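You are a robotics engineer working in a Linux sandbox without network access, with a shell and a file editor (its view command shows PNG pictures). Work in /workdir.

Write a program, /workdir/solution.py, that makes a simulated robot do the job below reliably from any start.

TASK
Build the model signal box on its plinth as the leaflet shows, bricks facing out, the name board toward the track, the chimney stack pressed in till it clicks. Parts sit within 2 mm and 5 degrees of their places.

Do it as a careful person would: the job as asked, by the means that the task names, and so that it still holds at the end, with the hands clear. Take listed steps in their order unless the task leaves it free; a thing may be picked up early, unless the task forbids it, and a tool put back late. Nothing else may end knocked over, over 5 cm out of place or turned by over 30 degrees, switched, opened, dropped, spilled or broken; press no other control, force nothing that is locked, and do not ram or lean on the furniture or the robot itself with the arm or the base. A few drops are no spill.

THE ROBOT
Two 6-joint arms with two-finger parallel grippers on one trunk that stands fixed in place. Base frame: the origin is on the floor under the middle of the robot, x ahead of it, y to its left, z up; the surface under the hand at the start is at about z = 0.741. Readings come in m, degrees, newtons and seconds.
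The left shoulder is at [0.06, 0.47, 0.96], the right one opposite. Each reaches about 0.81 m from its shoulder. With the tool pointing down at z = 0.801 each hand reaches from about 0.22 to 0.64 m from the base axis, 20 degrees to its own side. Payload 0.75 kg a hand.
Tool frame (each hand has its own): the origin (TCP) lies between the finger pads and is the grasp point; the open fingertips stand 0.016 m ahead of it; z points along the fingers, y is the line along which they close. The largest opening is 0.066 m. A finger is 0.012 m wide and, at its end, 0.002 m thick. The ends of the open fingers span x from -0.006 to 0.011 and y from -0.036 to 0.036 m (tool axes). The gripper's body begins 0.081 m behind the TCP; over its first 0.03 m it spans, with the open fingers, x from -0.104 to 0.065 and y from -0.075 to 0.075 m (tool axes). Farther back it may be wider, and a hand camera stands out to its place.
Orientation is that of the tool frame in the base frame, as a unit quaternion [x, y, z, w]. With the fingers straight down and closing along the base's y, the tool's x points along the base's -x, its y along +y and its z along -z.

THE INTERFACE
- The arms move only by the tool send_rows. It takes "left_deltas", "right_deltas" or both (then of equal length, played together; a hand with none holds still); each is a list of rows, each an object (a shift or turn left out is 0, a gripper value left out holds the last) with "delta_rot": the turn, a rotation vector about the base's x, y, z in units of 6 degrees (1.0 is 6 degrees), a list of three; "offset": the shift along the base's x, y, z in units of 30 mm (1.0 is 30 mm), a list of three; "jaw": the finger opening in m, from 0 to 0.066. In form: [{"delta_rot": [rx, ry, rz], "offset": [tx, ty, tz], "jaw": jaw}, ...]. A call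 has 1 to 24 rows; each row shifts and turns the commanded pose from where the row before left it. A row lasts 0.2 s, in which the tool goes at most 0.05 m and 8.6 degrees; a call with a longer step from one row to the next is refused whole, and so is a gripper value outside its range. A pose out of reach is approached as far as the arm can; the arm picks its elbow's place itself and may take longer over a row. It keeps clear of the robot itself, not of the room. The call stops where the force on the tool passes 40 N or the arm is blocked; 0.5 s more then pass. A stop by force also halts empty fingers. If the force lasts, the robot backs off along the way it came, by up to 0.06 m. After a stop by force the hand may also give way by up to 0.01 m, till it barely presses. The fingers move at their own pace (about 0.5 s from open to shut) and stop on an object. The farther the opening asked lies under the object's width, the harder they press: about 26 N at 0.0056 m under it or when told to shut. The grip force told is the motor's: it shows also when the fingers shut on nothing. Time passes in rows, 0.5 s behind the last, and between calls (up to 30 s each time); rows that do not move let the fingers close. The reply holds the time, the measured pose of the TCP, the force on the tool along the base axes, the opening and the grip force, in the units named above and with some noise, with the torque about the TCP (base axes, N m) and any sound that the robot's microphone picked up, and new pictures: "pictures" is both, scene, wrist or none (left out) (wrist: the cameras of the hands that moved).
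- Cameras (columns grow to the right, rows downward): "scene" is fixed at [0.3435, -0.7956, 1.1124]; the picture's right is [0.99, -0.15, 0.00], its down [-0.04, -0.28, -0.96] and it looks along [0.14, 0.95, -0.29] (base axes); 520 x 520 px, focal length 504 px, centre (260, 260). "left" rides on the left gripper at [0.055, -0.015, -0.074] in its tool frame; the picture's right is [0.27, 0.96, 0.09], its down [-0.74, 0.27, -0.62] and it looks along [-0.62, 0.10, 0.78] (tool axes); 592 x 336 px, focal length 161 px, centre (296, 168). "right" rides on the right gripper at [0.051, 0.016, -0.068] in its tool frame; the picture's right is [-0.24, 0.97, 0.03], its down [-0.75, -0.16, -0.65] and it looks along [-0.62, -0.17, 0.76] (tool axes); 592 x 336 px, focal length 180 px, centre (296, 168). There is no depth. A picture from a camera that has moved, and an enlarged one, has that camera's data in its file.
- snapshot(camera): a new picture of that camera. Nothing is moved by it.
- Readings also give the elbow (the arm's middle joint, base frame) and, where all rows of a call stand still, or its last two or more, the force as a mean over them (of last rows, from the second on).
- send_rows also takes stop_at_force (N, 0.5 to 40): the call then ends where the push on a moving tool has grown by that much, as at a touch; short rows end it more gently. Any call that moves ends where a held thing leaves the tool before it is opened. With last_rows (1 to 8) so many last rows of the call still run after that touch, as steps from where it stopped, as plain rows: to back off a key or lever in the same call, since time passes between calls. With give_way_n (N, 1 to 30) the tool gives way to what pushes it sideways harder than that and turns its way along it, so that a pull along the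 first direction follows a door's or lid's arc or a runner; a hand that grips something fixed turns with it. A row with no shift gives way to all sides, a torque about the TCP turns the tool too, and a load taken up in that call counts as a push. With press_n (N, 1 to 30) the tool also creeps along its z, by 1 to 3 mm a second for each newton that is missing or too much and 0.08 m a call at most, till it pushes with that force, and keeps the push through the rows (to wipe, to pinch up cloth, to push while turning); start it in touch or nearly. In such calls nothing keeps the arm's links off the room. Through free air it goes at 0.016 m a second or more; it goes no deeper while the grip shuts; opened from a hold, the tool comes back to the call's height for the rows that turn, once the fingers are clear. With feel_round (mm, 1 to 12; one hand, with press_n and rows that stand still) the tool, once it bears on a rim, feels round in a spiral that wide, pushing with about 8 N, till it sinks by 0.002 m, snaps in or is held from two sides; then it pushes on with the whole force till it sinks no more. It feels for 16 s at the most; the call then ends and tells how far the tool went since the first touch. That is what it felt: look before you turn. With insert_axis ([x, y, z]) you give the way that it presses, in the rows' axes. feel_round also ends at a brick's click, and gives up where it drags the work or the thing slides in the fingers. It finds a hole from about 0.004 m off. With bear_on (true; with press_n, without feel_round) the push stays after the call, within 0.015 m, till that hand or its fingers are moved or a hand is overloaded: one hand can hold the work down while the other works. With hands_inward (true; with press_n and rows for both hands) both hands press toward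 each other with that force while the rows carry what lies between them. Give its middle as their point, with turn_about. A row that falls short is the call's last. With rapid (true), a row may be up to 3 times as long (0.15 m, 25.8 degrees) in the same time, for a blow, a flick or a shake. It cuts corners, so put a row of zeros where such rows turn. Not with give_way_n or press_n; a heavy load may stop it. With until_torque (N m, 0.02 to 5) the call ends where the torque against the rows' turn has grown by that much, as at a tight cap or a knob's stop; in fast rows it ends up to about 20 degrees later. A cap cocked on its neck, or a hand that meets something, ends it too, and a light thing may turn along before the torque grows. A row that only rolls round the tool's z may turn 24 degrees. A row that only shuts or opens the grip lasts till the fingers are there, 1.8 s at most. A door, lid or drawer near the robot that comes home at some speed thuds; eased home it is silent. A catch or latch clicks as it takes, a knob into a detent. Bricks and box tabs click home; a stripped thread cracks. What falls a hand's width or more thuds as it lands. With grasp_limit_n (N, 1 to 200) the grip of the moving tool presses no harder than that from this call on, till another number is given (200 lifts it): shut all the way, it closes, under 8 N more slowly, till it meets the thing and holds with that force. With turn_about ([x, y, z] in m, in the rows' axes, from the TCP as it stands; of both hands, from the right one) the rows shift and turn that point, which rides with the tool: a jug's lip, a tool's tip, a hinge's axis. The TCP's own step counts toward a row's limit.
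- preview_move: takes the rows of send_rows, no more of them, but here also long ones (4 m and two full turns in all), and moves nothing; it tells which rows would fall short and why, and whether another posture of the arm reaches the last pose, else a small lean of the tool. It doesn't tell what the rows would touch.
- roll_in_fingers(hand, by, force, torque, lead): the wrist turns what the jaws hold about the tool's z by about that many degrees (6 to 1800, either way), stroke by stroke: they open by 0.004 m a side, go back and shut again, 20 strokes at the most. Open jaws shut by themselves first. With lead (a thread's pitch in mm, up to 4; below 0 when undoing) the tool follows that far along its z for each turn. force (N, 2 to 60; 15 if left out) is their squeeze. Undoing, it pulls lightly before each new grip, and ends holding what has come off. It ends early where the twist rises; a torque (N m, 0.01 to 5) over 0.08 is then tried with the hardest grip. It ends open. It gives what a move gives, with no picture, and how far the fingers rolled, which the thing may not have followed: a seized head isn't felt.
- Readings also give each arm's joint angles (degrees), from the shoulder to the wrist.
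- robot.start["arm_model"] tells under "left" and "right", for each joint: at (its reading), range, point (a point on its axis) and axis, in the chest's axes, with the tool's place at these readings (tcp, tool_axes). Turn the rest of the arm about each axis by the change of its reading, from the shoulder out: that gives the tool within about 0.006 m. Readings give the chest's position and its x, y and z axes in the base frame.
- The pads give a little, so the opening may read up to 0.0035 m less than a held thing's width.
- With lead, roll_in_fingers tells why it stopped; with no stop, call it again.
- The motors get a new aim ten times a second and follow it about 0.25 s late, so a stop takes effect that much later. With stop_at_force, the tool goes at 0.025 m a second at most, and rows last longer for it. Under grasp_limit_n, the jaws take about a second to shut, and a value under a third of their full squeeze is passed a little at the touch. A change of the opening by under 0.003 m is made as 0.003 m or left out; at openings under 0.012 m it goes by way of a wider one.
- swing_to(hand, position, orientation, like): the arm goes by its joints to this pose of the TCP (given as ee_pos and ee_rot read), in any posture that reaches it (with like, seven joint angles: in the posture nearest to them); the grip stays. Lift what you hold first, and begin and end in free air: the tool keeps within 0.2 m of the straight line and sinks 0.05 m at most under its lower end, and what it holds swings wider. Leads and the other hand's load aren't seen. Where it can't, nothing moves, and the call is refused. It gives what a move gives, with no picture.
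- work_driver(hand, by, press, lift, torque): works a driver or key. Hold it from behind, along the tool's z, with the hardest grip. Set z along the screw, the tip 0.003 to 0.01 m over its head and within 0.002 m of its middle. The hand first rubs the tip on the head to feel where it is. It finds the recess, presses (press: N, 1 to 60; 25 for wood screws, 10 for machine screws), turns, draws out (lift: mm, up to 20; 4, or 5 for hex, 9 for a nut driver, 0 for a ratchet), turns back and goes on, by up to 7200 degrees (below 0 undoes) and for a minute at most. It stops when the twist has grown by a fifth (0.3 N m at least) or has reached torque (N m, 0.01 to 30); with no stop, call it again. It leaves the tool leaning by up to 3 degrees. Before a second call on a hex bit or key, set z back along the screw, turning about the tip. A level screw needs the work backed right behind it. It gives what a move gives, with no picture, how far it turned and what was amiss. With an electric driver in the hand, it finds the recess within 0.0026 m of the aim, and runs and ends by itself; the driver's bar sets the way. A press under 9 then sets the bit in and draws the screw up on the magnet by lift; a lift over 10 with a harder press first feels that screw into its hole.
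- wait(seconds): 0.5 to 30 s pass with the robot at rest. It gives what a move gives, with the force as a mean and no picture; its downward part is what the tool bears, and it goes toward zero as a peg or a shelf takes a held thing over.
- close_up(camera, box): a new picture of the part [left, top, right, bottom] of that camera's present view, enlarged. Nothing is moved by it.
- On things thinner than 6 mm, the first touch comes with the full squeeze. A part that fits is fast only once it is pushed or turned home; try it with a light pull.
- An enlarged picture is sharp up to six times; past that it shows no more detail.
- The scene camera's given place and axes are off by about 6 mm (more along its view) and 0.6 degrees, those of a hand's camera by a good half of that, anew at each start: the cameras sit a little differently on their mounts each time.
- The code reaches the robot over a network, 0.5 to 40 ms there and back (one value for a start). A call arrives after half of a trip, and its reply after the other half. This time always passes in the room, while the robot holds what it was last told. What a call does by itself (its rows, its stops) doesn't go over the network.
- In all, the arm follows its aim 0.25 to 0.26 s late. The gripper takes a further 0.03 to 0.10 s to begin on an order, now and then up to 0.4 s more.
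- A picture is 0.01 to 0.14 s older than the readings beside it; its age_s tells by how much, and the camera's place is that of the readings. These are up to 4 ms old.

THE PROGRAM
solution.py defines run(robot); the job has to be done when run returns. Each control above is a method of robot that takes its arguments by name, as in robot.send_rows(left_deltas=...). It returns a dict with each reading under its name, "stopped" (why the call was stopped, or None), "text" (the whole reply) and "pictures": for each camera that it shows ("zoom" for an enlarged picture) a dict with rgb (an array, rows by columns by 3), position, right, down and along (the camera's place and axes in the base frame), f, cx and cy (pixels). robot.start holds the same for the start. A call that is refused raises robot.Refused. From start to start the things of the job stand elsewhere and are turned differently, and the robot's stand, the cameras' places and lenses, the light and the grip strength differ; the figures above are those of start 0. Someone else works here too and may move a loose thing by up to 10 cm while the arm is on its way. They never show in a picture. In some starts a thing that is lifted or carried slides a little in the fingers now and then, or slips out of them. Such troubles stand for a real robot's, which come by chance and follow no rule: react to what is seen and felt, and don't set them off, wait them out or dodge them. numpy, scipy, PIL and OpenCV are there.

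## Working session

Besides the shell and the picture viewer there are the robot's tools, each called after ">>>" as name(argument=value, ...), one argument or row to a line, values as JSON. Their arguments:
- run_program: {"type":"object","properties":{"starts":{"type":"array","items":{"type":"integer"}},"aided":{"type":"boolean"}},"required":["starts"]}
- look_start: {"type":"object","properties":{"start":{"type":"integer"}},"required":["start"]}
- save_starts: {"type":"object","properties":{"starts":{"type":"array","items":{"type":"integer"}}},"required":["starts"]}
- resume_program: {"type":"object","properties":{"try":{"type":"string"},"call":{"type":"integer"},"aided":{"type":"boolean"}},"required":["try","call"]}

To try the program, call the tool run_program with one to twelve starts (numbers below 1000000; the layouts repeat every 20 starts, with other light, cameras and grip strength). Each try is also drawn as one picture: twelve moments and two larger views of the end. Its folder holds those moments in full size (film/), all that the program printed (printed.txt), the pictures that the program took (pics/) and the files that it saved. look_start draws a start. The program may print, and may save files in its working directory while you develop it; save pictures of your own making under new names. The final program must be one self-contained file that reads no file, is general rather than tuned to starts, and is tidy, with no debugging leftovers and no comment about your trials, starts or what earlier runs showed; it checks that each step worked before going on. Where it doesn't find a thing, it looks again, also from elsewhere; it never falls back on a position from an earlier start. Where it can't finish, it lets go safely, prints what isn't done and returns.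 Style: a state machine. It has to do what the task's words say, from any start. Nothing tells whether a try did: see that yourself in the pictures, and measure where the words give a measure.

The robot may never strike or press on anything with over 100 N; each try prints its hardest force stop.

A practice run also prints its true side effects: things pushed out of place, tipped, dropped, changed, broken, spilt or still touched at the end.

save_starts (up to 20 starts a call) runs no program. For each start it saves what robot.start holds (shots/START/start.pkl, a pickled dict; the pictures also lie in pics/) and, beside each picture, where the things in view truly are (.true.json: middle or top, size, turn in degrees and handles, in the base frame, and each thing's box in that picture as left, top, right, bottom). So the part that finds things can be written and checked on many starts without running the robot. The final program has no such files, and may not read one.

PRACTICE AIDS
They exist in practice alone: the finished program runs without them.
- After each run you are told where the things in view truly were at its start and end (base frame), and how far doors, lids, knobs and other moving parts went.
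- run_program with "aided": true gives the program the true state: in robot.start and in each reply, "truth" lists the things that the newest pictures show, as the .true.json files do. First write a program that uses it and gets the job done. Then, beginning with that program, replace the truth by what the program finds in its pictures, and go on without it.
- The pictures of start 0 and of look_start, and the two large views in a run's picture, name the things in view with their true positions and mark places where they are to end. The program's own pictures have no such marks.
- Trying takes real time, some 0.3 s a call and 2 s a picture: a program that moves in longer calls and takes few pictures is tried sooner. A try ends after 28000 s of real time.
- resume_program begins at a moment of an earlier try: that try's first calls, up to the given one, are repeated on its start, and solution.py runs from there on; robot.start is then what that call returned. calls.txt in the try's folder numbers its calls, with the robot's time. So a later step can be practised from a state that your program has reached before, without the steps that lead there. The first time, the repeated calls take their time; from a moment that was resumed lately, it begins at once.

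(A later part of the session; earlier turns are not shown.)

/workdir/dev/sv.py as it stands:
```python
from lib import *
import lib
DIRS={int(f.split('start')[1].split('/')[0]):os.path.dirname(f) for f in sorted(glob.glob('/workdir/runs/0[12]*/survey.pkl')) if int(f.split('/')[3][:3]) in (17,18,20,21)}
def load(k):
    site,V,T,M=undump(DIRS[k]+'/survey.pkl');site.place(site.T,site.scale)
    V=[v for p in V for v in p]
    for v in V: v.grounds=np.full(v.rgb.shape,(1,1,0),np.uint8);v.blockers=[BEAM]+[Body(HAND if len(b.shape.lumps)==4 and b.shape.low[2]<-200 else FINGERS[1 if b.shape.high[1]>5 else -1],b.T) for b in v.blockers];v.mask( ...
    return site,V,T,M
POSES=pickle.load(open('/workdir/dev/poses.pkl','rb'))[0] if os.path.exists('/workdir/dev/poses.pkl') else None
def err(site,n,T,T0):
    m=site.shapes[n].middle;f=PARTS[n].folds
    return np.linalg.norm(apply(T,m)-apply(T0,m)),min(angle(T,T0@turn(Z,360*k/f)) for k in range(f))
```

```bash
cd /workdir && cat src/72_search.py src/75_find.py
```

```text
# ---------------------------------------------------------------------------------------------
# Finding the parts
# ---------------------------------------------------------------------------------------------

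@dataclasses.dataclass
class Match:
    """A pose in which the pictures may show a part, and how well they do."""

    quality: float
    name: str
    T: np.ndarray
    views: list

    def __lt__(self, other):
        return self.quality < other.quality


def jitters(centre, size):
    """Many small motions round a point, of up to some times `size` millimetres; the first is none."""
    draws = np.random.default_rng(0).normal(size=(700, 6)) * np.linspace(0, size, 700)[:, None]
    motions = np.tile(STILL, (len(draws), 1, 1))
    motions[:, :3, :3], motions[:, :3, 3] = Rotation.from_rotvec(draws[:, 3:] * 0.07).as_matrix(), draws[:, :3]
    return shift(centre) @ motions @ shift(-centre)


class Search:
    """Looks for loose parts in what some views show besides the bodies that are known."""

    CELL, LEVELS = 3, (2.0, 8.0, 18.0, 36.0)
    LEANS = [turn(axis, degrees) for axis in (X, Y) for degrees in (-55, -28, 28, 55)]

    def __init__(self, site, views, known):
        self.site, self.views, self.known = site, views, known
        for view in views:
            view.mask([body for body in known if body is not site.board], (site.board, site.racks))

    def _on_ground(self, points):
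        """The points of the table, the board, the plinth or its floor that lie under these."""
        site, heights = self.site, self.site.T[2, 3] + self.site.board.shape.low[2]
        decks = [(site.parts[name], site.shapes[name].high[2]) for name in site.storeys[:1]]
        for body, top in ((site.board, 0), (site.plinth, GROUND * site.scale), *decks):
            local = apply(inv(body.T), points)
            over = ((local > body.shape.low) & (local < body.shape.high))[..., :2].all(-1)
            heights = np.where(over, body.T[2, 3] + top, heights)
        return points * (1, 1, 0) + np.multiply.outer(heights, Z)

    def _stances(self, name, yaws, leans=(STILL,)):
        """The poses in which a part touches the ground with its middle over the origin."""
        shape = self.site.shapes[name]
        for (k, rest), lean, yaw in itertools.product(enumerate(resting_turns(name)), leans, yaws):
            if k or yaw < 360 / PARTS[name].folds:
                T = turn(Z, yaw) @ lean @ rest @ shift(-shape.middle)
                yield shift(-Z * apply(T, shape.corners)[:, 2].min()) @ T

    def _likeness(self, shape, points):
        """How much each point has the shape's colours from all sides, from 0 to 1."""
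        materials = np.flatnonzero(np.bincount(shape.materials) > 0.08 * len(shape.materials))
        total, weight = 0, 0.6
        for view in self.views:
            small, share = view.reduced(2), 0.3 if view.camera == 'scene' else 1
            evidence = np.max([small.evidence(2 * k + side) for k in materials for side in (0, 1)], 0)
            values = sample(np.dstack([np.clip(evidence + 0.6, 0, 1) * small.free, small.free]), small.project(points))
            total, weight = total + share * values[..., 0], weight + share * values[..., 1]
        return (total / weight) ** 2

    def spots(self, name, count):
        """The places where something of about the part's colours and outline stands."""
        def cells(xs, ys):
            return np.stack(np.meshgrid(np.arange(*xs, self.CELL), np.arange(*ys, self.CELL), self.LEVELS), -1)

        shape = self.site.shapes[name]
        area = cells((-450, 450), (-210, 280))
        points = self._on_ground(apply(self.site.T, area)) + area * Z
        likeness, rating = self._likeness(shape, points), -1
        half = (shape.radius // self.CELL + 3) * self.CELL
        near = cells((-half, half + 1), (-half, half + 1))
        for T in self._stances(name, range(0, 360, 10 if shape.radius > 45 else 20)):
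            inside = Body(shape, T).distance(near.reshape(-1, 3)).reshape(near.shape[:3]) < 1.5
            hull = ConvexHull(apply(T, shape.corners)).equations
            around = np.abs((near @ hull[:, :3].T + hull[:, 3]).max(-1) - 7) < 3
            kernel = inside / inside.sum() - around / around.sum()
            rating = np.maximum(rating, sum(cv2.filter2D(likeness[..., k], -1, kernel[..., k]) for k in range(len(self.LEVELS))))
        places, spots = points[:, :, 1], []
        for _ in range(count):
            spots.append(places[np.unravel_index(rating.argmax(), rating.shape)])
            rating[np.linalg.norm(places - spots[-1], axis=-1) < 10 + shape.radius / 3] = -1
        return spots

    def _views_of(self, point):
        """The views that show a point best; of the scene camera, only one."""
        def plainness(view):
            pixel = view.project(point)
            return view.sees(point[None], view.blockers)[0] - np.abs(pixel / view.size - 0.5).max()

        ranked = sorted((view for view in self.views if view.frames(point)), key=plainness, reverse=True)
        best = [view for view in ranked if view.camera != 'scene'][:4] + [view for view in ranked if view.camera == 'scene'][:1]
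        for view in set(self.views) - set(best):
            view.forget()
        return best

    def _guesses(self, name, spot, leans):
        """Scores and poses of a part that rests on the ground near a spot, the best first."""
        shape, views, found = self.site.shapes[name], self._views_of(spot), []
        step = 1.5 + shape.radius / 25
        motions = grid(shift(spot), 7 + shape.radius / 10, step, (-10, 0, 10))
        motions[:, 2, 3] += self._on_ground(apply(motions, spot[None])[:, 0])[:, 2]
        central = motions[len(motions) // 2]
        for stance in self._stances(name, range(0, 360, 30), leans):
            T = shift((*spot[:2], 0)) @ stance
            scores = sweep(views, [Body(shape, central @ T)], motions @ inv(central), step, self.known)
            found.append((scores.max(), motions[scores.argmax()] @ T))
        return sorted(found, key=lambda guess: -guess[0])

    def _polish(self, name, T):
        """The best match near a pose, in which the part may also lean."""
        body = Body(self.site.shapes[name], T)
        views = self._views_of(body.middle)
        for size in (3, 3, 2, 1.3, 0.8):
            body = body.moved(scan(views, [body], [STILL], jitters(body.middle, size), 1 + size / 2, self.known)[0][1])
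        freedoms = [Freedom([body], shift(body.middle), (1, 1, 1, 4, 4, 4)), *unsteady(views)]
        fit = Fit(views, [body], self.known, freedoms, (4, 3, 2, 2))
        body, views = body.moved(fit.motion), [view.moved(fit.motion_of(view)) for view in views]
        score = sweep(views, [body], STILL[None], 1.2, self.known, (1, 1))[0]
        return Match(score + fit.share * min(len(views) / 2, 1), name, body.T, views)

    def _right_way_round(self, match, names):
        """Tells by the colours which way round the part lies, and which of the parts with that outline it is."""
        def colours(option):
            body = Body(self.site.shapes[option[0]], option[1])
            return sweep(match.views, [body], STILL[None], 0.8, self.known, (1, 0))[0] + 0.02 * body.T[2, 2]

        middle = self.site.shapes[match.name].middle * Z
        poses = [match.T, *(match.T @ about(middle, turn(axis, 180)) for axis in (X, Y, Z))]
        name, T = max(itertools.product(names, poses), key=colours)
        return match if T is match.T and name == match.name else self._polish(name, T)

    def match(self, name, spots, twins, leans=(STILL,), hunches=()):
        """The best match near any of the spots, or of the poses given as hunches. It may turn out to be one
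        of the part's twins."""
        guesses = [guess for spot in spots for guess in self._guesses(name, spot, leans)[:2 + len(leans)]]
        poses = [T for _, T in sorted(guesses, key=lambda guess: -guess[0])[:4 + len(leans)]]
        return self._right_way_round(max(self._polish(name, T) for T in (*hunches, *poses)), [name, *twins])


class Finder:
    """Keeps what is known of the parts' and the plinth's poses in line with the pictures."""

    PATCHES = [(x, y, 0) for x in (-340, -170, 0, 170, 340) for y in (-50, 140)]
    SIDES = np.array([(-0.3, -0.6, 1), (0.4, 0.4, 1)])
    EASIEST_FIRST = ('roof', 'floor', 'cabin', 'stairs', 'lever frame', 'stove', 'two-window wall', 'flue wall',
                     'desk', 'door wall', 'chimney', 'one-window wall')
    SURE, FAIR = 1.3, 0.92    # qualities of a match

    def __init__(self, rig):
        self.rig, self.site, self.cameras = rig, rig.site, rig.cameras
        self.last_seen = {}      # of the parts that have been lost
        self.plainness = {}      # how well the scene camera has shown each part where it now is

    def views_of(self, points, distance, directions, past=()):
        return [self.cameras.close_on('scene', points),
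                *(self.rig.look_at(points, direction, distance, past) for direction in directions)]

    # The loose parts

    def note(self, name, T):
        self.site.parts[name] = Body(self.site.shapes[name], T)
        self.plainness[name] = -1

    def lose(self, name, body):
        self.site.parts.pop(name, None)
        self.last_seen[name] = np.r_[body.middle[:2], self.site.T[2, 3]]

    def take_stock(self):
        """Has the scene camera look whether anything has been moved."""
        site = self.site
        self.rig.park_all()
        board = self._slide_of([site.board], site.bodies()[1:])
        site.T = site.table.T = site.board.T = site.racks.T = board @ site.T
        self.find_plinth()
        for name in [name for name in site.parts if name not in site.built]:
            body = site.parts[name]
            view = self.cameras.close_on('scene', body.surroundings(30))
            wobble = grid(facing(body.middle, view.T[:3, 2]), 4, 1)
            plainness = scan([view], [body], [STILL], wobble, 1.2, site.bodies(but=name))[0][0]
            trace('  stock', name, plainness, self.plainness[name])
            if plainness < self.plainness[name] - 0.25:
                self.lose(name, body)
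            self.plainness[name] = plainness

    def survey(self, needed):
        """Looks for the parts that have been lost round where they were. For those that are needed, it goes on
        to look everywhere, and then again from other sides."""
        site = self.site
        while self.last_seen:
            self._seek(self._overview([self.last_seen.popitem()[1]], 135, self.SIDES))
        for sides in (self.SIDES, self.SIDES * (-2, 1, 1)):
            if set(needed) - set(site.parts):
                self._seek(self._overview(apply(site.T, self.PATCHES), 105, sides))

    def _overview(self, centres, half, sides):
        corners = list(itertools.product((-half, half), (-half, half), (-10, 30)))
        return [view for centre in centres for view in self.views_of(centre + corners, 300, sides @ self.site.T[:3, :3].T)]

    def _seek(self, views):
        """Looks in these views for all the parts that are missing; at a doubtful one, it looks closely."""
        site = self.site
        wanted = [name for name in self.EASIEST_FIRST if name not in site.parts]
        while wanted:
            name, search = wanted[0], Search(site, views, site.bodies())
            spots, twins = search.spots(name, 8), self._twins(name, wanted)
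            for _ in range(3):
                match = first = search.match(name, spots, twins)
                if 0.45 < match.quality < self.SURE:
                    match = self._examine(match.name, match.T, [name, *twins])
                trace('seek', name, match.name, first.quality, match.quality, apply(inv(site.T), match.T[:3, 3]))
                spots = [spot for spot in spots if Body(site.shapes[name], first.T).distance(spot[None])[0] > 12]
                if match.quality > self.FAIR:
                    self.note(name := match.name, match.T)
                    self.last_seen.pop(name, None)
                if name in site.parts or not spots:
                    break
            wanted.remove(name)

    @staticmethod
    def _twins(name, others):
        return [other for other in others if other != name and PARTS[other].foot == PARTS[name].foot]

    def _examine(self, name, T, twins):
        """The best match in close views of both faces of a part that is thought to be at this pose."""
        site, body = self.site, Body(self.site.shapes[name], T)
        face = unit(T[:3, 1] * (1, 1, 0) + 0.01 * X)
        directions = [Z + sign * (0.9 * face + 0.35 * np.cross(Z, face)) for sign in (1, -1)]
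        past = [other for other in site.building if other.distance(body.middle[None])[0] > 30]
        views = self.views_of(body.surroundings(18), 140 + body.shape.radius, directions, past)
        search = Search(site, views, site.bodies(but=name))
        match = search.match(name, [body.middle], twins, hunches=[T])
        if match.quality < self.SURE - 0.2:
            match = max(match, search.match(name, [body.middle], twins, Search.LEANS))
        show('examine', views, [Body(site.shapes[match.name], match.T)], site.bodies(but=name))
        return match

    def inspect(self, name):
        """Makes sure that a part is the one it was taken for, and finds just how it lies."""
        site = self.site
        twins = self._twins(name, set(site.parts) - set(site.built))
        match = self._examine(name, site.parts[name].T, twins)
        if match.name != name and match.quality > self.FAIR:
            elsewhere = site.parts[match.name].T
            self.note(match.name, match.T)
            self.note(name, elsewhere)
            match = self._examine(name, elsewhere, twins)
        trace('inspect', name, match.name, match.quality, tw(inv(site.parts[name].T) @ match.T))
        if match.name != name or match.quality < self.FAIR:
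            self.lose(name, site.parts[name])
            raise Trouble(f'the {name} is not where it was')
        self.note(name, match.T)

    def refine(self, name, views, reach):
        """Corrects the pose of a loose part as the last of the views has it, and tells whether it is there."""
        body, others = self.site.parts[name], self.site.bodies(but=name)
        found = scan(views, [body], [STILL], grid(shift(body.middle), reach, 1, range(-6, 7, 3)), 1.2, others)
        freedoms = [Freedom([body], shift(body.middle), (reach, reach, 0.7, 2, 2, 8)), *unsteady(views[:-1], 0.5)]
        fit = best_fit([STILL, found[0][1]], views, [body], others, freedoms)
        body.T = fit.motion @ body.T
        share, score = fit.share_of(views[-1]), sweep(views[-1:], [body], STILL[None], 1.2, others)[0]
        trace('refine', name, share, score, fit.x[0] * [1, 1, 1, 57, 57, 57])
        show('refine', views, [body], others)
        return share + score > 0.68

    # The building

    def _slide_of(self, bodies, others):
        """How the bodies have slid, as the scene camera shows it; no motion unless that is plain."""
        anchor, corners = bodies[0].T, bodies[0].surroundings(60)
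        views = [self.cameras.close_on('scene', corners)]
        freedoms = [Freedom(bodies, anchor, (30, 30, 0.01, 0.01, 0.01, 10)), *unsteady(views)]
        as_it_was = Fit(views, bodies, others, unsteady(views), (4, 3, 2)).share
        if as_it_was < 0.72:
            found = scan(views, bodies[:1], grid(anchor, 0, 1, range(-36, 37, 12)), grid(anchor, 110, 3, range(-6, 6, 2)),
                         3, [*bodies, *others])
            fit = best_fit([STILL, found[0][1]], views, bodies, others, freedoms)
            trace('  slide', as_it_was, fit.share, fit.x[0, [0, 1, 5]] * [1, 1, 57])
            far = np.linalg.norm(apply(fit.motion, corners) - corners, axis=1).max() > 12
            if far and fit.share > max(as_it_was + 0.1, 0.55):
                return fit.motion
        return STILL

    def find_plinth(self):
        site = self.site
        motion = self._slide_of(site.building, [body for body in site.bodies() if body not in site.building])
        for body in site.building:
            body.T = motion @ body.T

    def views_at_seat(self, worker, points):
        """Views of these points, which lie at the building, from all the cameras that are in place."""
        wider = np.r_[points, self.site.ground_floor]
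        others = ['scene', self.rig.watcher.name] if self.rig.watcher else ['scene']
        return [self.cameras.close_on(worker.name, points), *(self.cameras.close_on(name, wider) for name in others)]

    def track(self, views, others=()):
        """Follows the plinth, which slides easily, and the storeys within their play. Corrects the
        views and the arms by the building."""
        site, anchor = self.site, self.site.seat('floor')
        slide = Freedom(site.building, anchor, (10, 10, 0.01, 0.01, 0.01, 6))
        plays = [Freedom(site.stack(name), site.parts[name].T, (0.5, 0.5, 0.1, 0.1, 0.1, 0.5)) for name in site.storeys]

        def settled(start):
            start = Fit(views, site.building, others, [slide], (8, 5), start).motion
            return Fit(views, site.building, others, [slide, *plays, *unsteady(views)], (8, 5, 3, 2), start)

        fit = settled(STILL)
        for enough, reach, step, turns in ((0.72, 8, 1, (0,)), (0.66, 110, 3, range(-36, 37, 12))):
            if fit.share < enough:
                trace('   searching', fit.share, reach)
                found = scan(views, [site.plinth, *map(site.parts.get, site.storeys)], grid(anchor, 0, 1, turns),
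                             grid(anchor, reach, step, np.arange(-6, 6.1, step)), step, [*site.building, *others])
                fit = max(fit, settled(found[0][1]), key=lambda result: result.share)
        trace('slid', fit.share, fit.x[0, [0, 1, 5]] * [1, 1, 57], *(x for v in views for x in (fit.share_of(v), apply(fit.motion_of(v), anchor[:3, 3]) - anchor[:3, 3])), 'plays', *(tw(inv(site.seat(n)) @ site.parts[n].T)[:3] for n in site.storeys))
        if fit.share < 0.55:
            show('lost', views, site.building)
            raise Trouble('the plinth is not to be seen clearly')
        for body in site.building:
            body.T = fit.motion_of(body) @ body.T
        for view in views:
            if fit.share_of(view) > 0.55:
                view.move(fit.motion_of(view))
                if arm := self.rig.arms.get(view.camera):
                    arm.bias = fit.motion_of(view) @ arm.bias

    def seated(self, name, worker=None):
        """Looks whether a part that was let go in its seat does sit there: from where the hands are if one has
        just worked there, else from new places."""
        site, body = self.site, self.site.parts[name]
        points = np.r_[body.surroundings(12), site.ground_floor[4:]]
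        if worker:
            views = self.views_at_seat(worker, points)
        else:
            views = self.views_of(points, 230, np.array([(-0.7, -1, 0.8), (0.9, -0.5, 0.8)]) @ site.T[:3, :3].T)
        self.track(views, [body])
        others, seat = site.bodies(but=name), site.seat(name)
        body.T = min((seat @ turn(Z, 360 * k / PARTS[name].folds) for k in range(PARTS[name].folds)),
                     key=lambda T: angle(T, body.T))
        lifts = np.arange(0, PARTS[name].depth + 2, 0.7)
        found = scan(views, [body], grid(seat, 0, 1, lifts=lifts[::6]), grid(seat, 1, 1, lifts=lifts[:6]), 1, others)
        fit = best_fit([found[0][1], STILL], views, [body], others, [Freedom([body], body.T, (1, 1, 5, 3, 3, 2))])
        off = np.linalg.norm(apply(fit.motion, body.middle) - body.middle)
        body.T = fit.motion @ body.T
        score = sweep(views, [body], STILL[None], 1, others)[0]
        trace('SEATED', name, fit.share, score, fit.x[0] * [1, 1, 1, 57, 57, 57])
        show('seated', views, [body, *others[1:]])
        return fit.share > 0.5 and off < 1.9 and angle(fit.motion, STILL) < 4.5
```

```bash
cd /workdir && cat src/80_hands.py src/90_job.py; cat build.sh; cat dev/e6.py
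```

```text
# ---------------------------------------------------------------------------------------------
# Handling the parts
# ---------------------------------------------------------------------------------------------

class Hands:
    """Picks parts up, measures them in the fingers and puts them down."""

    def __init__(self, rig, finder):
        self.rig, self.site, self.cameras, self.finder = rig, rig.site, rig.cameras, finder

    def _approach(self, arm, body, orientation):
        """Brings the arm's camera near a body, with the tool turned like that."""
        relief = self.site.relief()
        for distance in range(int(110 + body.shape.radius), 400, 15):
            tool = arm.sight_pose(body.middle, orientation, distance)
            if self.rig.room_at(arm, tool, relief):
                return self.rig.travel(arm, tool)
        self.rig.travel(arm, shift(Z * 70) @ orientation)

    @staticmethod
    def _lower(arm, tool, heights):
        """Comes down to these heights above a pose, learning the arm's lag at each."""
        for height in heights:
            goal = shift(Z * height) @ tool
            arm.follow([goal], pace=max(apart(arm.tool, goal) / 6, 1.5), learn=min(height / 20, 0.6))
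            trace('lower', height, tw(inv(shift(goal[:3, 3])) @ arm.tool @ inv(pose(goal[:3, :3]))), arm.lift)

    @staticmethod
    def rise(arm):
        start = arm.tool
        arm.follow([shift(Z * 25) @ start], pace=4, rest=0)
        arm.follow([shift(Z * 70) @ start], pace=10)

    @staticmethod
    def _close(plan):
        """Shuts the fingers and tells whether they have the part; if not, they open again."""
        plan.arm.grip(0)
        trace('closed', plan.arm.opening, plan.width)
        if min(0.8 * plan.width, plan.width - 2.2) < plan.arm.opening < plan.width + 3.5:
            return True
        plan.arm.grip(plan.opening)
        return False

    def pick(self, name, plan, wary):
        """Takes the part. If wary, it gives up at the least doubt that the part is still in its place."""
        arm, body = plan.arm, self.site.parts[name]
        taking = inv(body.T) @ plan.pick
        self._approach(arm, body, plan.pick)
        arm.grip(WIDE_OPEN)
        first = self.cameras.close_on(arm.name, body.surroundings(10))
        if not self.finder.refine(name, [first], 5) and wary:
            raise Trouble(f'the {name} is no longer where it was')
        self.rig.travel(arm, shift(Z * 45) @ body.T @ taking)
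        self._lower(arm, body.T @ taking, (28,))
        if not self.finder.refine(name, [first, self.cameras.close_on(arm.name, body.surroundings(6))], 2) and wary:
            raise Trouble(f'the {name} is no longer where it was')
        arm.grip(plan.opening)
        self._lower(arm, body.T @ taking, (16, 6, 0))
        if not self._close(plan):
            self.rise(arm)
            raise Trouble(f'the fingers did not close on the {name}')
        self.rig.load = Load(arm, name, body.shape, arm.opening + 1, inv(arm.tool) @ body.T)
        del self.site.parts[name]
        self.rise(arm)
        self.measure_aloft()
        trace('grip vs plan', tw(self.rig.load.grip @ taking))

    def _measure(self, views, spread, doubt):
        """Corrects the pose of the part in the fingers, in which it may have slid and turned. Tells whether
        the views show that clearly."""
        load = self.rig.load
        if not load.held:
            raise Trouble(f'the {load.name} has slipped out of the fingers')
        body, pinch = load.body, load.arm.tool @ shift(-Z * 4) @ turn(X, -90)
        terms = views, [body], self.site.bodies(), [Freedom([body], pinch, spread), *unsteady(views[1:], doubt)]
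        fit = best_fit(nudges(pinch, spread[0]), *terms)
        for enough, reach, turns in ((0.8, 6, range(-8, 9, 8)), (0.65, 16, range(-88, 89, 8))):
            if fit.share < enough:
                found = scan(views, [body], grid(pinch, 0, 1, turns), grid(pinch, reach, 1, (-3, 0, 3)), 1.2)
                fit = best_fit([fit.motion, *(motion for _, motion in found[:3])], *terms)
        trace('measure', fit.share, np.array([fit.share_of(v) for v in views]), sweep(views, [body.moved(fit.motion)], STILL[None], 1.2, self.site.bodies())[0], fit.x[0] * [1, 1, 1, 57, 57, 57])
        show('held', [v.moved(fit.motion_of(v)) for v in views], [body.moved(fit.motion), *self.site.building])
        if fit.share > 0.52:
            load.grip = inv(load.arm.tool) @ fit.motion @ body.T
        return fit.share > 0.52

    def measure_aloft(self):
        load = self.rig.load
        self._measure([self.cameras.close_on(camera, load.body.surroundings(8)) for camera in (load.arm.name, 'scene')],
                      (2, 2, 1.5, 3, 3, 5), 1.5)

    def measure_at_seat(self):
        """Finds anew where the building stands and how the held part lies against it."""
        load = self.rig.load
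        seat = Body(load.shape, self.site.seat(load.name))
        points = np.r_[load.body.surroundings(4), seat.surroundings(25 - seat.shape.radius / 3)]
        views = self.finder.views_at_seat(load.arm, points)
        self.finder.track(views, [load.body])
        if not self._measure(views, (1.5, 1.5, 0.7, 2, 1, 3), 0.25):
            load.awkward = True
            raise Trouble(f'it is not clear how the {load.name} lies in the fingers')

    def release(self, T, gap):
        """Lets go of the part, which should come to rest at that pose."""
        load = self.rig.load
        load.arm.grip(load.arm.opening + 1 + gap)
        self.rig.load = None
        self.finder.note(load.name, T)
        self.rise(load.arm)
        load.arm.grip(WIDE_OPEN)

    def set_down(self, T):
        load = self.rig.load
        self.rig.travel(load.arm, shift(Z * 45) @ load.tool_for(T))
        self._lower(load.arm, load.tool_for(T), (25,))
        self.measure_aloft()
        self._lower(load.arm, shift(-Z * 0.7) @ load.tool_for(T), (14, 6, 0))
        self.release(T, 8)

    def hand_over(self, meeting):
        rig, load, plan = self.rig, self.rig.load, meeting.taker
        giver, taker, taking = load.arm, plan.arm, inv(meeting.T) @ plan.pick
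        rig.travel(giver, load.tool_for(meeting.T))
        self.measure_aloft()
        rig.cross(taker, load.body.T @ taking @ shift(-Z * 110))
        for short in (60, 35):
            taker.follow([load.body.T @ taking @ shift(-Z * short)], pace=6, learn=0.5)
        body = load.body
        view = self.cameras.close_on(taker.name, body.surroundings(10))
        fit = best_fit(nudges(body.T, 2), [view], [body], [], [Freedom([body], shift(body.middle), np.repeat((2, 0.3), 3))])
        show('meeting', [view], [body.moved(fit.motion)])
        trace('meeting', fit.share, fit.x[0])
        if fit.share > 0.55:
            taker.bias = inv(fit.motion)
        taker.grip(plan.opening)
        for short in (22, 12, 0):
            taker.follow([body.T @ taking @ shift(-Z * short)], pace=2, learn=short / 50)
            trace('reach', tw(inv(body.T @ taking) @ taker.tool))
        leaving = taker
        if self._close(plan):
            rig.load, leaving = Load(taker, load.name, load.shape, taker.opening + 1, inv(taker.tool) @ body.T), giver
            giver.grip(load.width + 14)
        leaving.follow(between(leaving.tool, leaving.tool @ shift(-Z * 110), 4), pace=8)
        leaving.grip(WIDE_OPEN)
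        rig.park(leaving)
        if leaving is taker:
            raise Trouble(f'the other hand did not get hold of the {load.name}')
        self.measure_aloft()

    def press(self, name, hardest):
        """Pushes straight down on the top of a part with the shut fingers, harder and harder, till it
        clicks. Gives the arm that did it."""
        body = self.site.parts[name]
        top = apply(body.T, Z * body.shape.high[2])
        arm, tool = Planner(self.site, self.rig.arms.values(), name).touch(top)
        touching = inv(shift(top)) @ tool
        self.rig.travel(arm, shift(Z * 40) @ tool)
        self.rig.post_watcher(arm, top[None])
        self._lower(arm, tool, (24,))
        self.finder.seated(name, arm)
        if body.T[2, 2] < 0.98 or apart(body.T, self.site.seat(name)) > PARTS[name].depth:
            raise Trouble(f'the {name} does not stand in its socket')
        arm.grip(0)
        tool = shift(apply(body.T, Z * body.shape.high[2])) @ touching
        for _ in range(4):
            self._lower(arm, tool, (14, 8, 4, -1.5))
            if np.linalg.norm((arm.tool - tool)[:2, 3]) < 1.6:
                arm.bear_down(hardest)
                break
            arm.follow([shift(Z * 22) @ arm.tool], pace=4)
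        self.rise(arm)
        arm.grip(WIDE_OPEN)
        return arm


class Insertion:
    """Feeds the held part into its seat: tilted, one corner first, and only then upright.
    All poses here are in the seat's axes."""

    def __init__(self, hands, way):
        self.hands, self.site, self.load, self.way = hands, hands.site, hands.rig.load, way
        self.name, self.arm, self.part = self.load.name, self.load.arm, PARTS[self.load.name]
        self.rim = self.part.depth * self.site.scale
        self.foot = np.array([(1, 1, 0), (1, -1, 0), (-1, 1, 0), (-1, -1, 0)]) \
            * (*np.multiply(way.corner, self.part.foot), 0) * self.site.scale
        self.onward = np.multiply(way.corner, np.sign(self.part.inset))

    @property
    def now(self):
        return inv(self.site.seat(self.name)) @ self.load.body.T @ inv(self.way.fold)

    @property
    def depths(self):
        """How far each corner of the foot is under the rim; the first is the one that leads."""
        return self.rim - apply(self.now, self.foot)[:, 2]

    @property
    def to_go(self):
        """How far the leading corner still is from the seat's corner, in x and y."""
        return (self.foot[0] - apply(self.now, self.foot[0]))[:2] * self.onward

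    def _entry(self, height):
        return entry_pose(self.part, self.site.scale, self.way.corner, height)

    def _tool_for(self, T):
        return self.load.tool_for(self.site.seat(self.name) @ T @ self.way.fold)

    def _go(self, *poses, pace=1.0, learn=0.0):
        self.arm.follow([self._tool_for(T) for T in poses], pace, learn=learn)
        self._tell('go', poses[-1])

    def _tell(self, tag, T=None):
        trace('  ', tag, tw(self.now)[2:], 'togo', self.to_go, 'depths', self.depths,
              *(() if T is None else ('err', self.now[:3, 3] - T[:3, 3])), 'Fz', self.arm.lift)

    def _look(self):
        self.hands.measure_at_seat()
        self._tell('SEEN')

    def hover(self):
        self.hands.rig.travel(self.arm, self._tool_for(self._entry(32)))
        self.hands.rig.post_watcher(self.arm, apply(self.site.seat(self.name), self.foot + Z * (self.rim + 8)))

    def attempt(self):
        """Tells whether the part got deep enough to be let go; if not, it is lifted out again."""
        self._go(self._entry(18), pace=3, learn=0.7)
        self._go(self._entry(11), pace=2, learn=0.4)
        self._look()
        if self._land() and self._slide_in() and self._sink():
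            return True
        self._go(shift(Z * (max(self.depths.max(), 0) + 8)) @ self.now, self._entry(26), pace=2)
        return False

    def _astray(self):
        return self.depths[0] < 0.6 and (self.to_go < -0.3).any()

    def _land(self):
        for height in (7, 4.5, 2.5):
            self._go(self._entry(height), learn=0.25)
        for height in (-1.2, -2, -2.8):
            if self.depths[0] < 0.8 and not (height < -1.5 and self._astray()):
                self._go(self._entry(height))
        return not self._astray() and (self.to_go < np.abs(self.part.inset) * 1.5 + 1.4).all()

    def _slide_in(self):
        """Nudges the leading corner into the seat's, bearing down lightly, till the whole foot drops in.
        In a direction in which the foot is already caught, the push stays light."""
        for _ in range(3):
            beyond = np.full(2, 0.4)
            for _ in range(4):
                if self.depths.min() > 1 or self._astray():
                    break
                aside = (np.abs(self.part.inset) + beyond) * self.onward
                self._go(shift((*aside, 0)) @ self._entry(-max(self.depths[0], 0) - 1.8), pace=0.5)
                beyond += 0.3 + 0.5 * np.clip(self.to_go, -0.4, 1)
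                beyond = np.minimum(beyond, np.where(self.depths[[2, 1]] > 1.5, 1.5, 3))
            self._look()
            if self.depths.min() > 0.6 or self._astray():
                break
        return self.depths.min() > 0.1

    def _sink(self):
        """Rights the part and lowers it. Where it sticks, the push is eased and its pose measured anew."""
        shortfall, stalls = self.way.shortfall, 0
        while stalls < 3:
            upright, before = angle(self.now, STILL) < 2, self.now[2, 3]
            while True:
                stride = 7 if upright and self.depths.min() > 3 else 4
                goal = max(self.now[2, 3] - stride, shortfall - 0.5)
                self._go(shift(Z * goal), pace=1.5)
                if not upright or goal < shortfall or self.now[2, 3] > goal + 3:
                    break
            self._look()
            if self.now[2, 3] < min(shortfall + 3, self.rim - 2) and angle(self.now, STILL) < 4:
                return True
            if self.depths.min() < 0:
                break
            stalls += self.now[2, 3] > before - 1
        return False


# ---------------------------------------------------------------------------------------------
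# The job
# ---------------------------------------------------------------------------------------------

class State(enum.Enum):
    CALIBRATE = enum.auto()
    SURVEY = enum.auto()
    INSPECT = enum.auto()
    PICK = enum.auto()
    CARRY = enum.auto()
    SET_DOWN = enum.auto()
    HAND_OVER = enum.auto()
    INSERT = enum.auto()
    PRESS = enum.auto()
    CHECK = enum.auto()
    RECOVER = enum.auto()
    FINISH = enum.auto()


class Job:
    """The state machine. Each state is a method that does its step and names the next state."""

    MOST_TROUBLES = 8    # with any one part

    def __init__(self, robot):
        self.site = Site()
        self.rig = Rig(robot, self.site)
        self.finder = Finder(self.rig)
        self.hands = Hands(self.rig, self.finder)
        self.planner = self.step = self.worker = None
        self.troubles = 0

    @property
    def name(self):
        """The part whose turn it is."""
        return next((name for name in PARTS if name not in self.site.built), None)

    @property
    def clicked(self):
        return any(arm.clicks for arm in self.rig.arms.values())

    def run(self, state=State.CALIBRATE):
        while state:
            watch(self, state)
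            try:
                state = getattr(self, state.name.lower())()
            except Trouble as trouble:
                print(f'{state.name}: {trouble}')
                trace('TROUBLE', trouble)
                self.troubles += 1
                if state is State.FINISH:
                    break
                state = State.RECOVER if self.troubles < self.MOST_TROUBLES else State.FINISH
        missing = [name for name in PARTS if name not in self.site.built]
        print('Not done: ' + ', '.join(missing) if missing else 'The signal box is built.')

    def calibrate(self):
        self.rig.calibrate()
        self.finder.survey(PARTS)
        return State.SURVEY

    def survey(self):
        self.finder.take_stock()
        self.finder.survey([self.name])
        if self.name not in self.site.parts:
            self.troubles += 2
            raise Trouble(f'the {self.name} is nowhere to be seen')
        return State.INSPECT

    def inspect(self):
        self.finder.inspect(self.name)
        self.planner = Planner(self.site, self.rig.arms.values(), self.name)
        self.step = self.planner.plan(self.site.parts[self.name].T)
        if not self.step:
            raise Trouble(f'neither hand can take the {self.name}')
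        trace('=====', self.name, self.step.arm.name, self.step.cost, 'lean', np.degrees(np.arccos(-self.step.pick[2, 2])), 'cant', np.degrees(np.arcsin(self.step.pick[2, 1])), (inv(self.site.parts[self.name].T) @ self.step.pick)[:3, 3])
        return State.PICK

    def pick(self):
        self.hands.pick(self.name, self.step, self.troubles % 2 == 0)
        return State.CARRY

    def carry(self):
        """Decides where the part goes from the grasp that it has come to be in."""
        load = self.rig.load
        hold = load.arm, inv(load.grip), load.width
        self.step = None if load.awkward else cheapest(self.planner.ways(*hold))
        if not self.step or self.step.cost > Planner.FAIR:
            self.step = cheapest([self.step, self.planner.stopover(*hold)])
        if not self.step or self.step.cost > 2 * Planner.FAIR:
            self.step = cheapest([self.step, self.planner.meeting(*hold)])
        if not self.step:
            raise Trouble(f'the {self.name} can not be put anywhere as it is held')
        trace('carry', type(self.step).__name__, self.step.cost)
        return {Way: State.INSERT, Stopover: State.SET_DOWN, Meeting: State.HAND_OVER}[type(self.step)]

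    def set_down(self):
        self.hands.set_down(self.step.T)
        return State.INSPECT

    def hand_over(self):
        self.hands.hand_over(self.step)
        return State.CARRY

    def insert(self):
        load = self.rig.load
        ways, self.worker = self.planner.ways(load.arm, inv(load.grip), load.width), load.arm
        for arm in self.rig.arms.values():
            arm.clicks = 0
        Insertion(self.hands, ways[0]).hover()
        for attempt in range(6):
            way = ways[attempt // 2 % len(ways)]
            trace('-- attempt', attempt, way.corner, way.shortfall, len(ways))
            if Insertion(self.hands, way).attempt():
                self.hands.release(self.site.seat(self.name) @ way.fold, Planner.RELEASE)
                return State.PRESS if self.name == 'chimney' else State.CHECK
        load.awkward = True
        raise Trouble(f'the {self.name} does not go in')

    def press(self):
        for hardest in (20, 28, 36):
            self.worker = self.hands.press(self.name, hardest)
            if self.clicked:
                return State.CHECK
        raise Trouble(f'the {self.name} does not click')

    def check(self):
        if not (self.finder.seated(self.name, self.worker) or self.finder.seated(self.name)):
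            raise Trouble(f'the {self.name} does not sit right')
        self.site.built.append(self.name)
        self.troubles = 0
        return State.SURVEY if self.name else State.FINISH

    def recover(self):
        load = self.rig.load
        if not self.rig.calibrated:
            return State.CALIBRATE
        if load:
            self.hands.rise(load.arm)
            load.arm.grip(0)
            if load.held:
                self.finder.find_plinth()
                self.hands.measure_aloft()
                self.planner = Planner(self.site, self.rig.arms.values(), self.name)
                return State.CARRY
            self.finder.lose(load.name, load.body)
            self.rig.load = None
        self.rig.park_all()
        for arm in self.rig.arms.values():
            arm.grip(WIDE_OPEN)
        return State.SURVEY

    def finish(self):
        load = self.rig.load
        if load and load.held and (stopover := self.planner.stopover(load.arm, inv(load.grip), load.width)):
            self.hands.set_down(stopover.T)
        self.rig.park_all()


def run(robot):
    Job(robot).run()
#!/bin/sh
cd /workdir; cat src/*.py dev/common.py dev/harness.py dev/$1.py > solution.py; python -m py_compile solution.py

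RESUME=RESUME_STATE=None
def watch(job,state):
    global JOB
    JOB=job;trace('STATE',state.name,job.name,'t',round(time.time()-T0),'cpu',round(time.process_time()-C0),'MB',__import__('resource').getrusage(0).ru_maxrss>>10)
    if state.name in('INSPECT','CARRY','RECOVER','PRESS'): keep(state.name,job,TAP.truth)
    if state.name=='RECOVER' and job.name and TAP.truth: trace('TRUTH',{k:v for k,v in TAP.truth.get(TN.get(job.name,job.name),{}).items() if k in('centre','yaw','tilt')})
def run(robot):
    global TAP,T0,C0
    T0,C0=time.time(),time.process_time();TAP=Tap(robot)
    try:
        if RESUME:
            job,TAP.truth=undump(RESUME);TAP.n=int(os.path.basename(RESUME)[1:5]);job.planner=Planner(job.site,job.rig.arms.values(),job.name);job.run(State[RESUME_STATE or RESUME.split('/')[-1][6:-4]])
        else: Job(TAP).run()
    except Exception: trace('CRASH',traceback.format_exc());raise
    finally: save_log()
```

```bash
cd /workdir && cat dev/harness.py; echo ------; cat dev/t11.py; echo ------; cat dev/t28.py; echo -----; cat dev/t32.py; echo ----; cat dev/brief.py; free -m; nproc; ls runs | tail -30
```

```text
# ---- dev harness
import sys, os, traceback
class Tap:
    def __init__(s,robot,n0=0):
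        s.robot=robot;s.start=robot.start;s.Refused=robot.Refused;s.n=n0;s.truth={};s.log=[]
        s.note(robot.start);put(dict(robot.start))
    def note(s,r):
        for t in r.get('truth') or []: s.truth[t['name']]=t
    def __getattr__(s,k):
        f=getattr(s.robot,k)
        def g(**a):
            r=f(**a);s.n+=1;s.note(r);s.last=r
            put((s.n,k,a,{**r,'pictures':{c:{**p,'rgb':cv2.imencode('.png',np.asarray(p['rgb']))[1]} for c,p in (r.get('pictures') or {}).items()}}))
            extra={x:y for x,y in r.items() if x not in KNOWN and not x.startswith(('left','right')) and 'times; it' not in x}
            if extra or r.get('stopped'): trace('REPLY',r.get('stopped'),extra)
            return r
        return g
KNOWN={'stopped','text','clock','chest position','chest axes','pictures','arm_model','truth'}
TAP=None
def fmt(x):
    if isinstance(x,(float,np.floating)): return f'{x:.2f}'
    if isinstance(x,np.ndarray) and x.ndim==1: return '['+' '.join(f'{v:.2f}' for v in x)+']'
    return str(x)
def trace(*a): print(f'#{TAP.n if TAP else 0}',*map(fmt,a),file=open('trace.txt','a') if TAP else None)
class _P(pickle.Pickler):
    def persistent_id(s,o):
        if isinstance(o,Tap): return 'TAP'
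        if isinstance(o,type) and o.__module__==__name__ and globals().get(o.__name__) is o: return o.__name__
    def reducer_override(s,o):
        if isinstance(o,View):
            o=copy.copy(o);o._cache={};return o.__reduce_ex__(4)
        if isinstance(o,(Relief,Planner)): return type(None),()
        return NotImplemented
class _U(pickle.Unpickler):
    def persistent_load(s,k): return globals()[k]
import gzip
def dump(o,f):
    with gzip.open(f,'wb',1) as h: _P(h).dump(o)
def undump(f): return _U(gzip.open(f,'rb')).load()
def keep(tag,*o): dump(o,f'k{TAP.n:04d}_{tag}.pkl')
def show(tag,views,bodies,others=()):
    ims=[draw(v,bodies,1,others) for v in views];h=max(i.shape[0] for i in ims)
    cv2.imwrite(f'v{TAP.n:04d}_{tag}.jpg',np.hstack([np.pad(i,((0,h-i.shape[0]),(0,0),(0,0))) for i in ims])[...,::-1])
def truth_of(name): return TAP.truth[TN.get(name,name)]

class Replay:
    Refused=ValueError
    def __init__(s,d,n=0):
        s.start,log=read_log(d);s.log=[l for l in log if l[0]>n]
    def __getattr__(s,k):
        def g(**a):
            while True:
                if k!='close_up' and s.log[0][1]=='close_up': return s.prev
                n,kk,_,r=s.log.pop(0)
                if kk==k: break
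            if k!='close_up': s.prev=r
            TAP.n=n-1
            return {**r,'pictures':{c:{**p,'rgb':cv2.imdecode(p['rgb'],1)} for c,p in r['pictures'].items()}}
        return g
def save_log(): pass
def put(o):
    if not os.getcwd().endswith('/dev'):
        with open('log.pkl','ab') as h: pickle.dump(o,h)
def read_log(d):
    h=open(f'/workdir/runs/{d}/log.pkl','rb');s=pickle.load(h);L=[]
    if isinstance(s,tuple): return s
    while h.peek(1): L.append(pickle.load(h))
    return s,L
------
from sv import *
def loadjob(k):
    f=sorted(glob.glob(DIRS[k]+'/k*_INSPECT.pkl')+glob.glob(DIRS[k]+'/k*_SURVEY.pkl'))[0]
    job,_=undump(f);site=job.site;site.place(site.T,site.scale)
    site.parts={n:Body(site.shapes[n],POSES[k,n]) for n in PARTS};site.built=[]
    return job
def upto(job,name):
    site=job.site
    for n in PARTS:
        if n==name: break
        site.parts[n]=Body(site.shapes[n],site.seat(n));site.built.append(n)
if __name__=='__main__':
  for k in map(int,sys.argv[1:]):
    job=loadjob(k);site=job.site;out=[]
    for n in PARTS:
        t0=time.time();P=Planner(site,job.rig.arms.values(),n);p=P.plan(site.parts[n].T)
        out.append(f'{n[:4]} '+(f'{p.arm.name[0]}{"R" if "prospects" in vars(P) else ""} {p.cost:.1f}' if p else '**NONE**')+(f' ({time.time()-t0:.0f}s)' if time.time()-t0>6 else '')+' |')
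        site.parts[n]=Body(site.shapes[n],site.seat(n));site.built.append(n)
    print(k,*out,flush=True)
------
from t11 import *
for a in sys.argv[1:]:
    k,q=a.split(':');k=int(k);n=[x for x in PARTS if x.startswith(q)][0]
    job=loadjob(k);upto(job,n);site=job.site;b=site.parts[n];P=Planner(site,job.rig.arms.values(),n)
    print(k,n,apply(inv(site.T),b.middle),'board',site.board.shape.high,'Z',(inv(site.T)@b.T)[:3,2],'low',apply(inv(site.T)@b.T,b.shape.corners)[:,2].min())
    for p in P._picks(b.T,dict.fromkeys(P.arms,P.costs),P.CANTS)[:2]+[P.plan(b.T)]:
      if p:
        t=p.pick[None];print('  ',p.arm.name,round(p.cost,1),'strain',P.strain(p.arm,t),'crowd',P.crowding(t,np.array([p.opening])),'open',round(p.opening),'lean',np.degrees(np.arccos(-t[0,2,2])).round(),'cant',np.degrees(np.arcsin(t[0,2,1])).round(),np.degrees(p.arm.posture(t[0])),'dist',np.linalg.norm((b.middle-p.arm.shoulder)[:2]).round())
    if k==7:
      arm=P.arms[0]
      for c in P.CANTS:
        t=b.T@P.grasps@turn(X,c);s=P.strain(arm,t);i=np.flatnonzero(np.isfinite(s)&(abs((b.T@P.grasps)[:,2,1])<.6))
        if len(i): o=P.widths[i]+8;tt,e=P._canted(b.T,i,c,o);print(c,len(i),s[i].min(),e.min(),P.crowding(tt,o).min(),P.relief.headroom(apply(tt,finger_points(o)),1).min(1).max())
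-----
from t11 import *
# flat walls / odd rests: planner coverage
k=int(sys.argv[1]);rng=np.random.default_rng(k)
for n in PARTS:
    if len(sys.argv)>2 and not any(n.startswith(q) for q in sys.argv[2:]): continue
    job=loadjob(k);upto(job,n);site=job.site;P=Planner(site,job.rig.arms.values(),n);out=[]
    for i,r in enumerate(resting_turns(n)):
        F=[T for T in P.free_poses if abs(T[2,:3]@r[2,:3]-1)<1e-3][:3];t0=time.time()
        out.append(f'{r[2,:3].round(1)+0}: '+' '.join((lambda p:f'{p.cost:.0f}' if p else '**')(P.plan(T)) for T in F)+f' ({time.time()-t0:.0f}s)')
    print(n,len(P.grasps),*out,flush=True)
----
import sys,re
for l in open(f'/workdir/runs/{sys.argv[1]}/trace.txt'):
    w=l.split()
    if not l.startswith('#'): continue
    n=int(w[0][1:])
    if len(sys.argv)>2 and not int(sys.argv[2])<=n<=int(sys.argv[3]): continue
    if len(sys.argv)>4 and not re.search(sys.argv[4],l): continue
    l=re.sub(r'\[[^\]]*\]',lambda m:re.sub(r'-?\d+\.\d+',lambda x:f'{float(x[0])+0:.1f}'.replace('-0.0','0').replace('0.0','0') if abs(float(x[0]))<1 else f'{float(x[0]):.1f}',m[0]),' '.join(w))
    print(l[:200])
               total        used        free      shared  buff/cache   available
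Mem:            3984         331        3407          13         482        3653
Swap:              0           0           0
2
014_start13
015_start13
015_start19
016_start13
016_start19
017_start13
017_start19
017_start2
017_start6
018_start0
018_start1
018_start10
018_start11
018_start3
018_start4
018_start5
018_start7
018_start8
018_start9
020_start12
020_start14
020_start15
021_start16
021_start17
021_start18
022_start20
022_start24
022_start25
022_start27
022_start37
```

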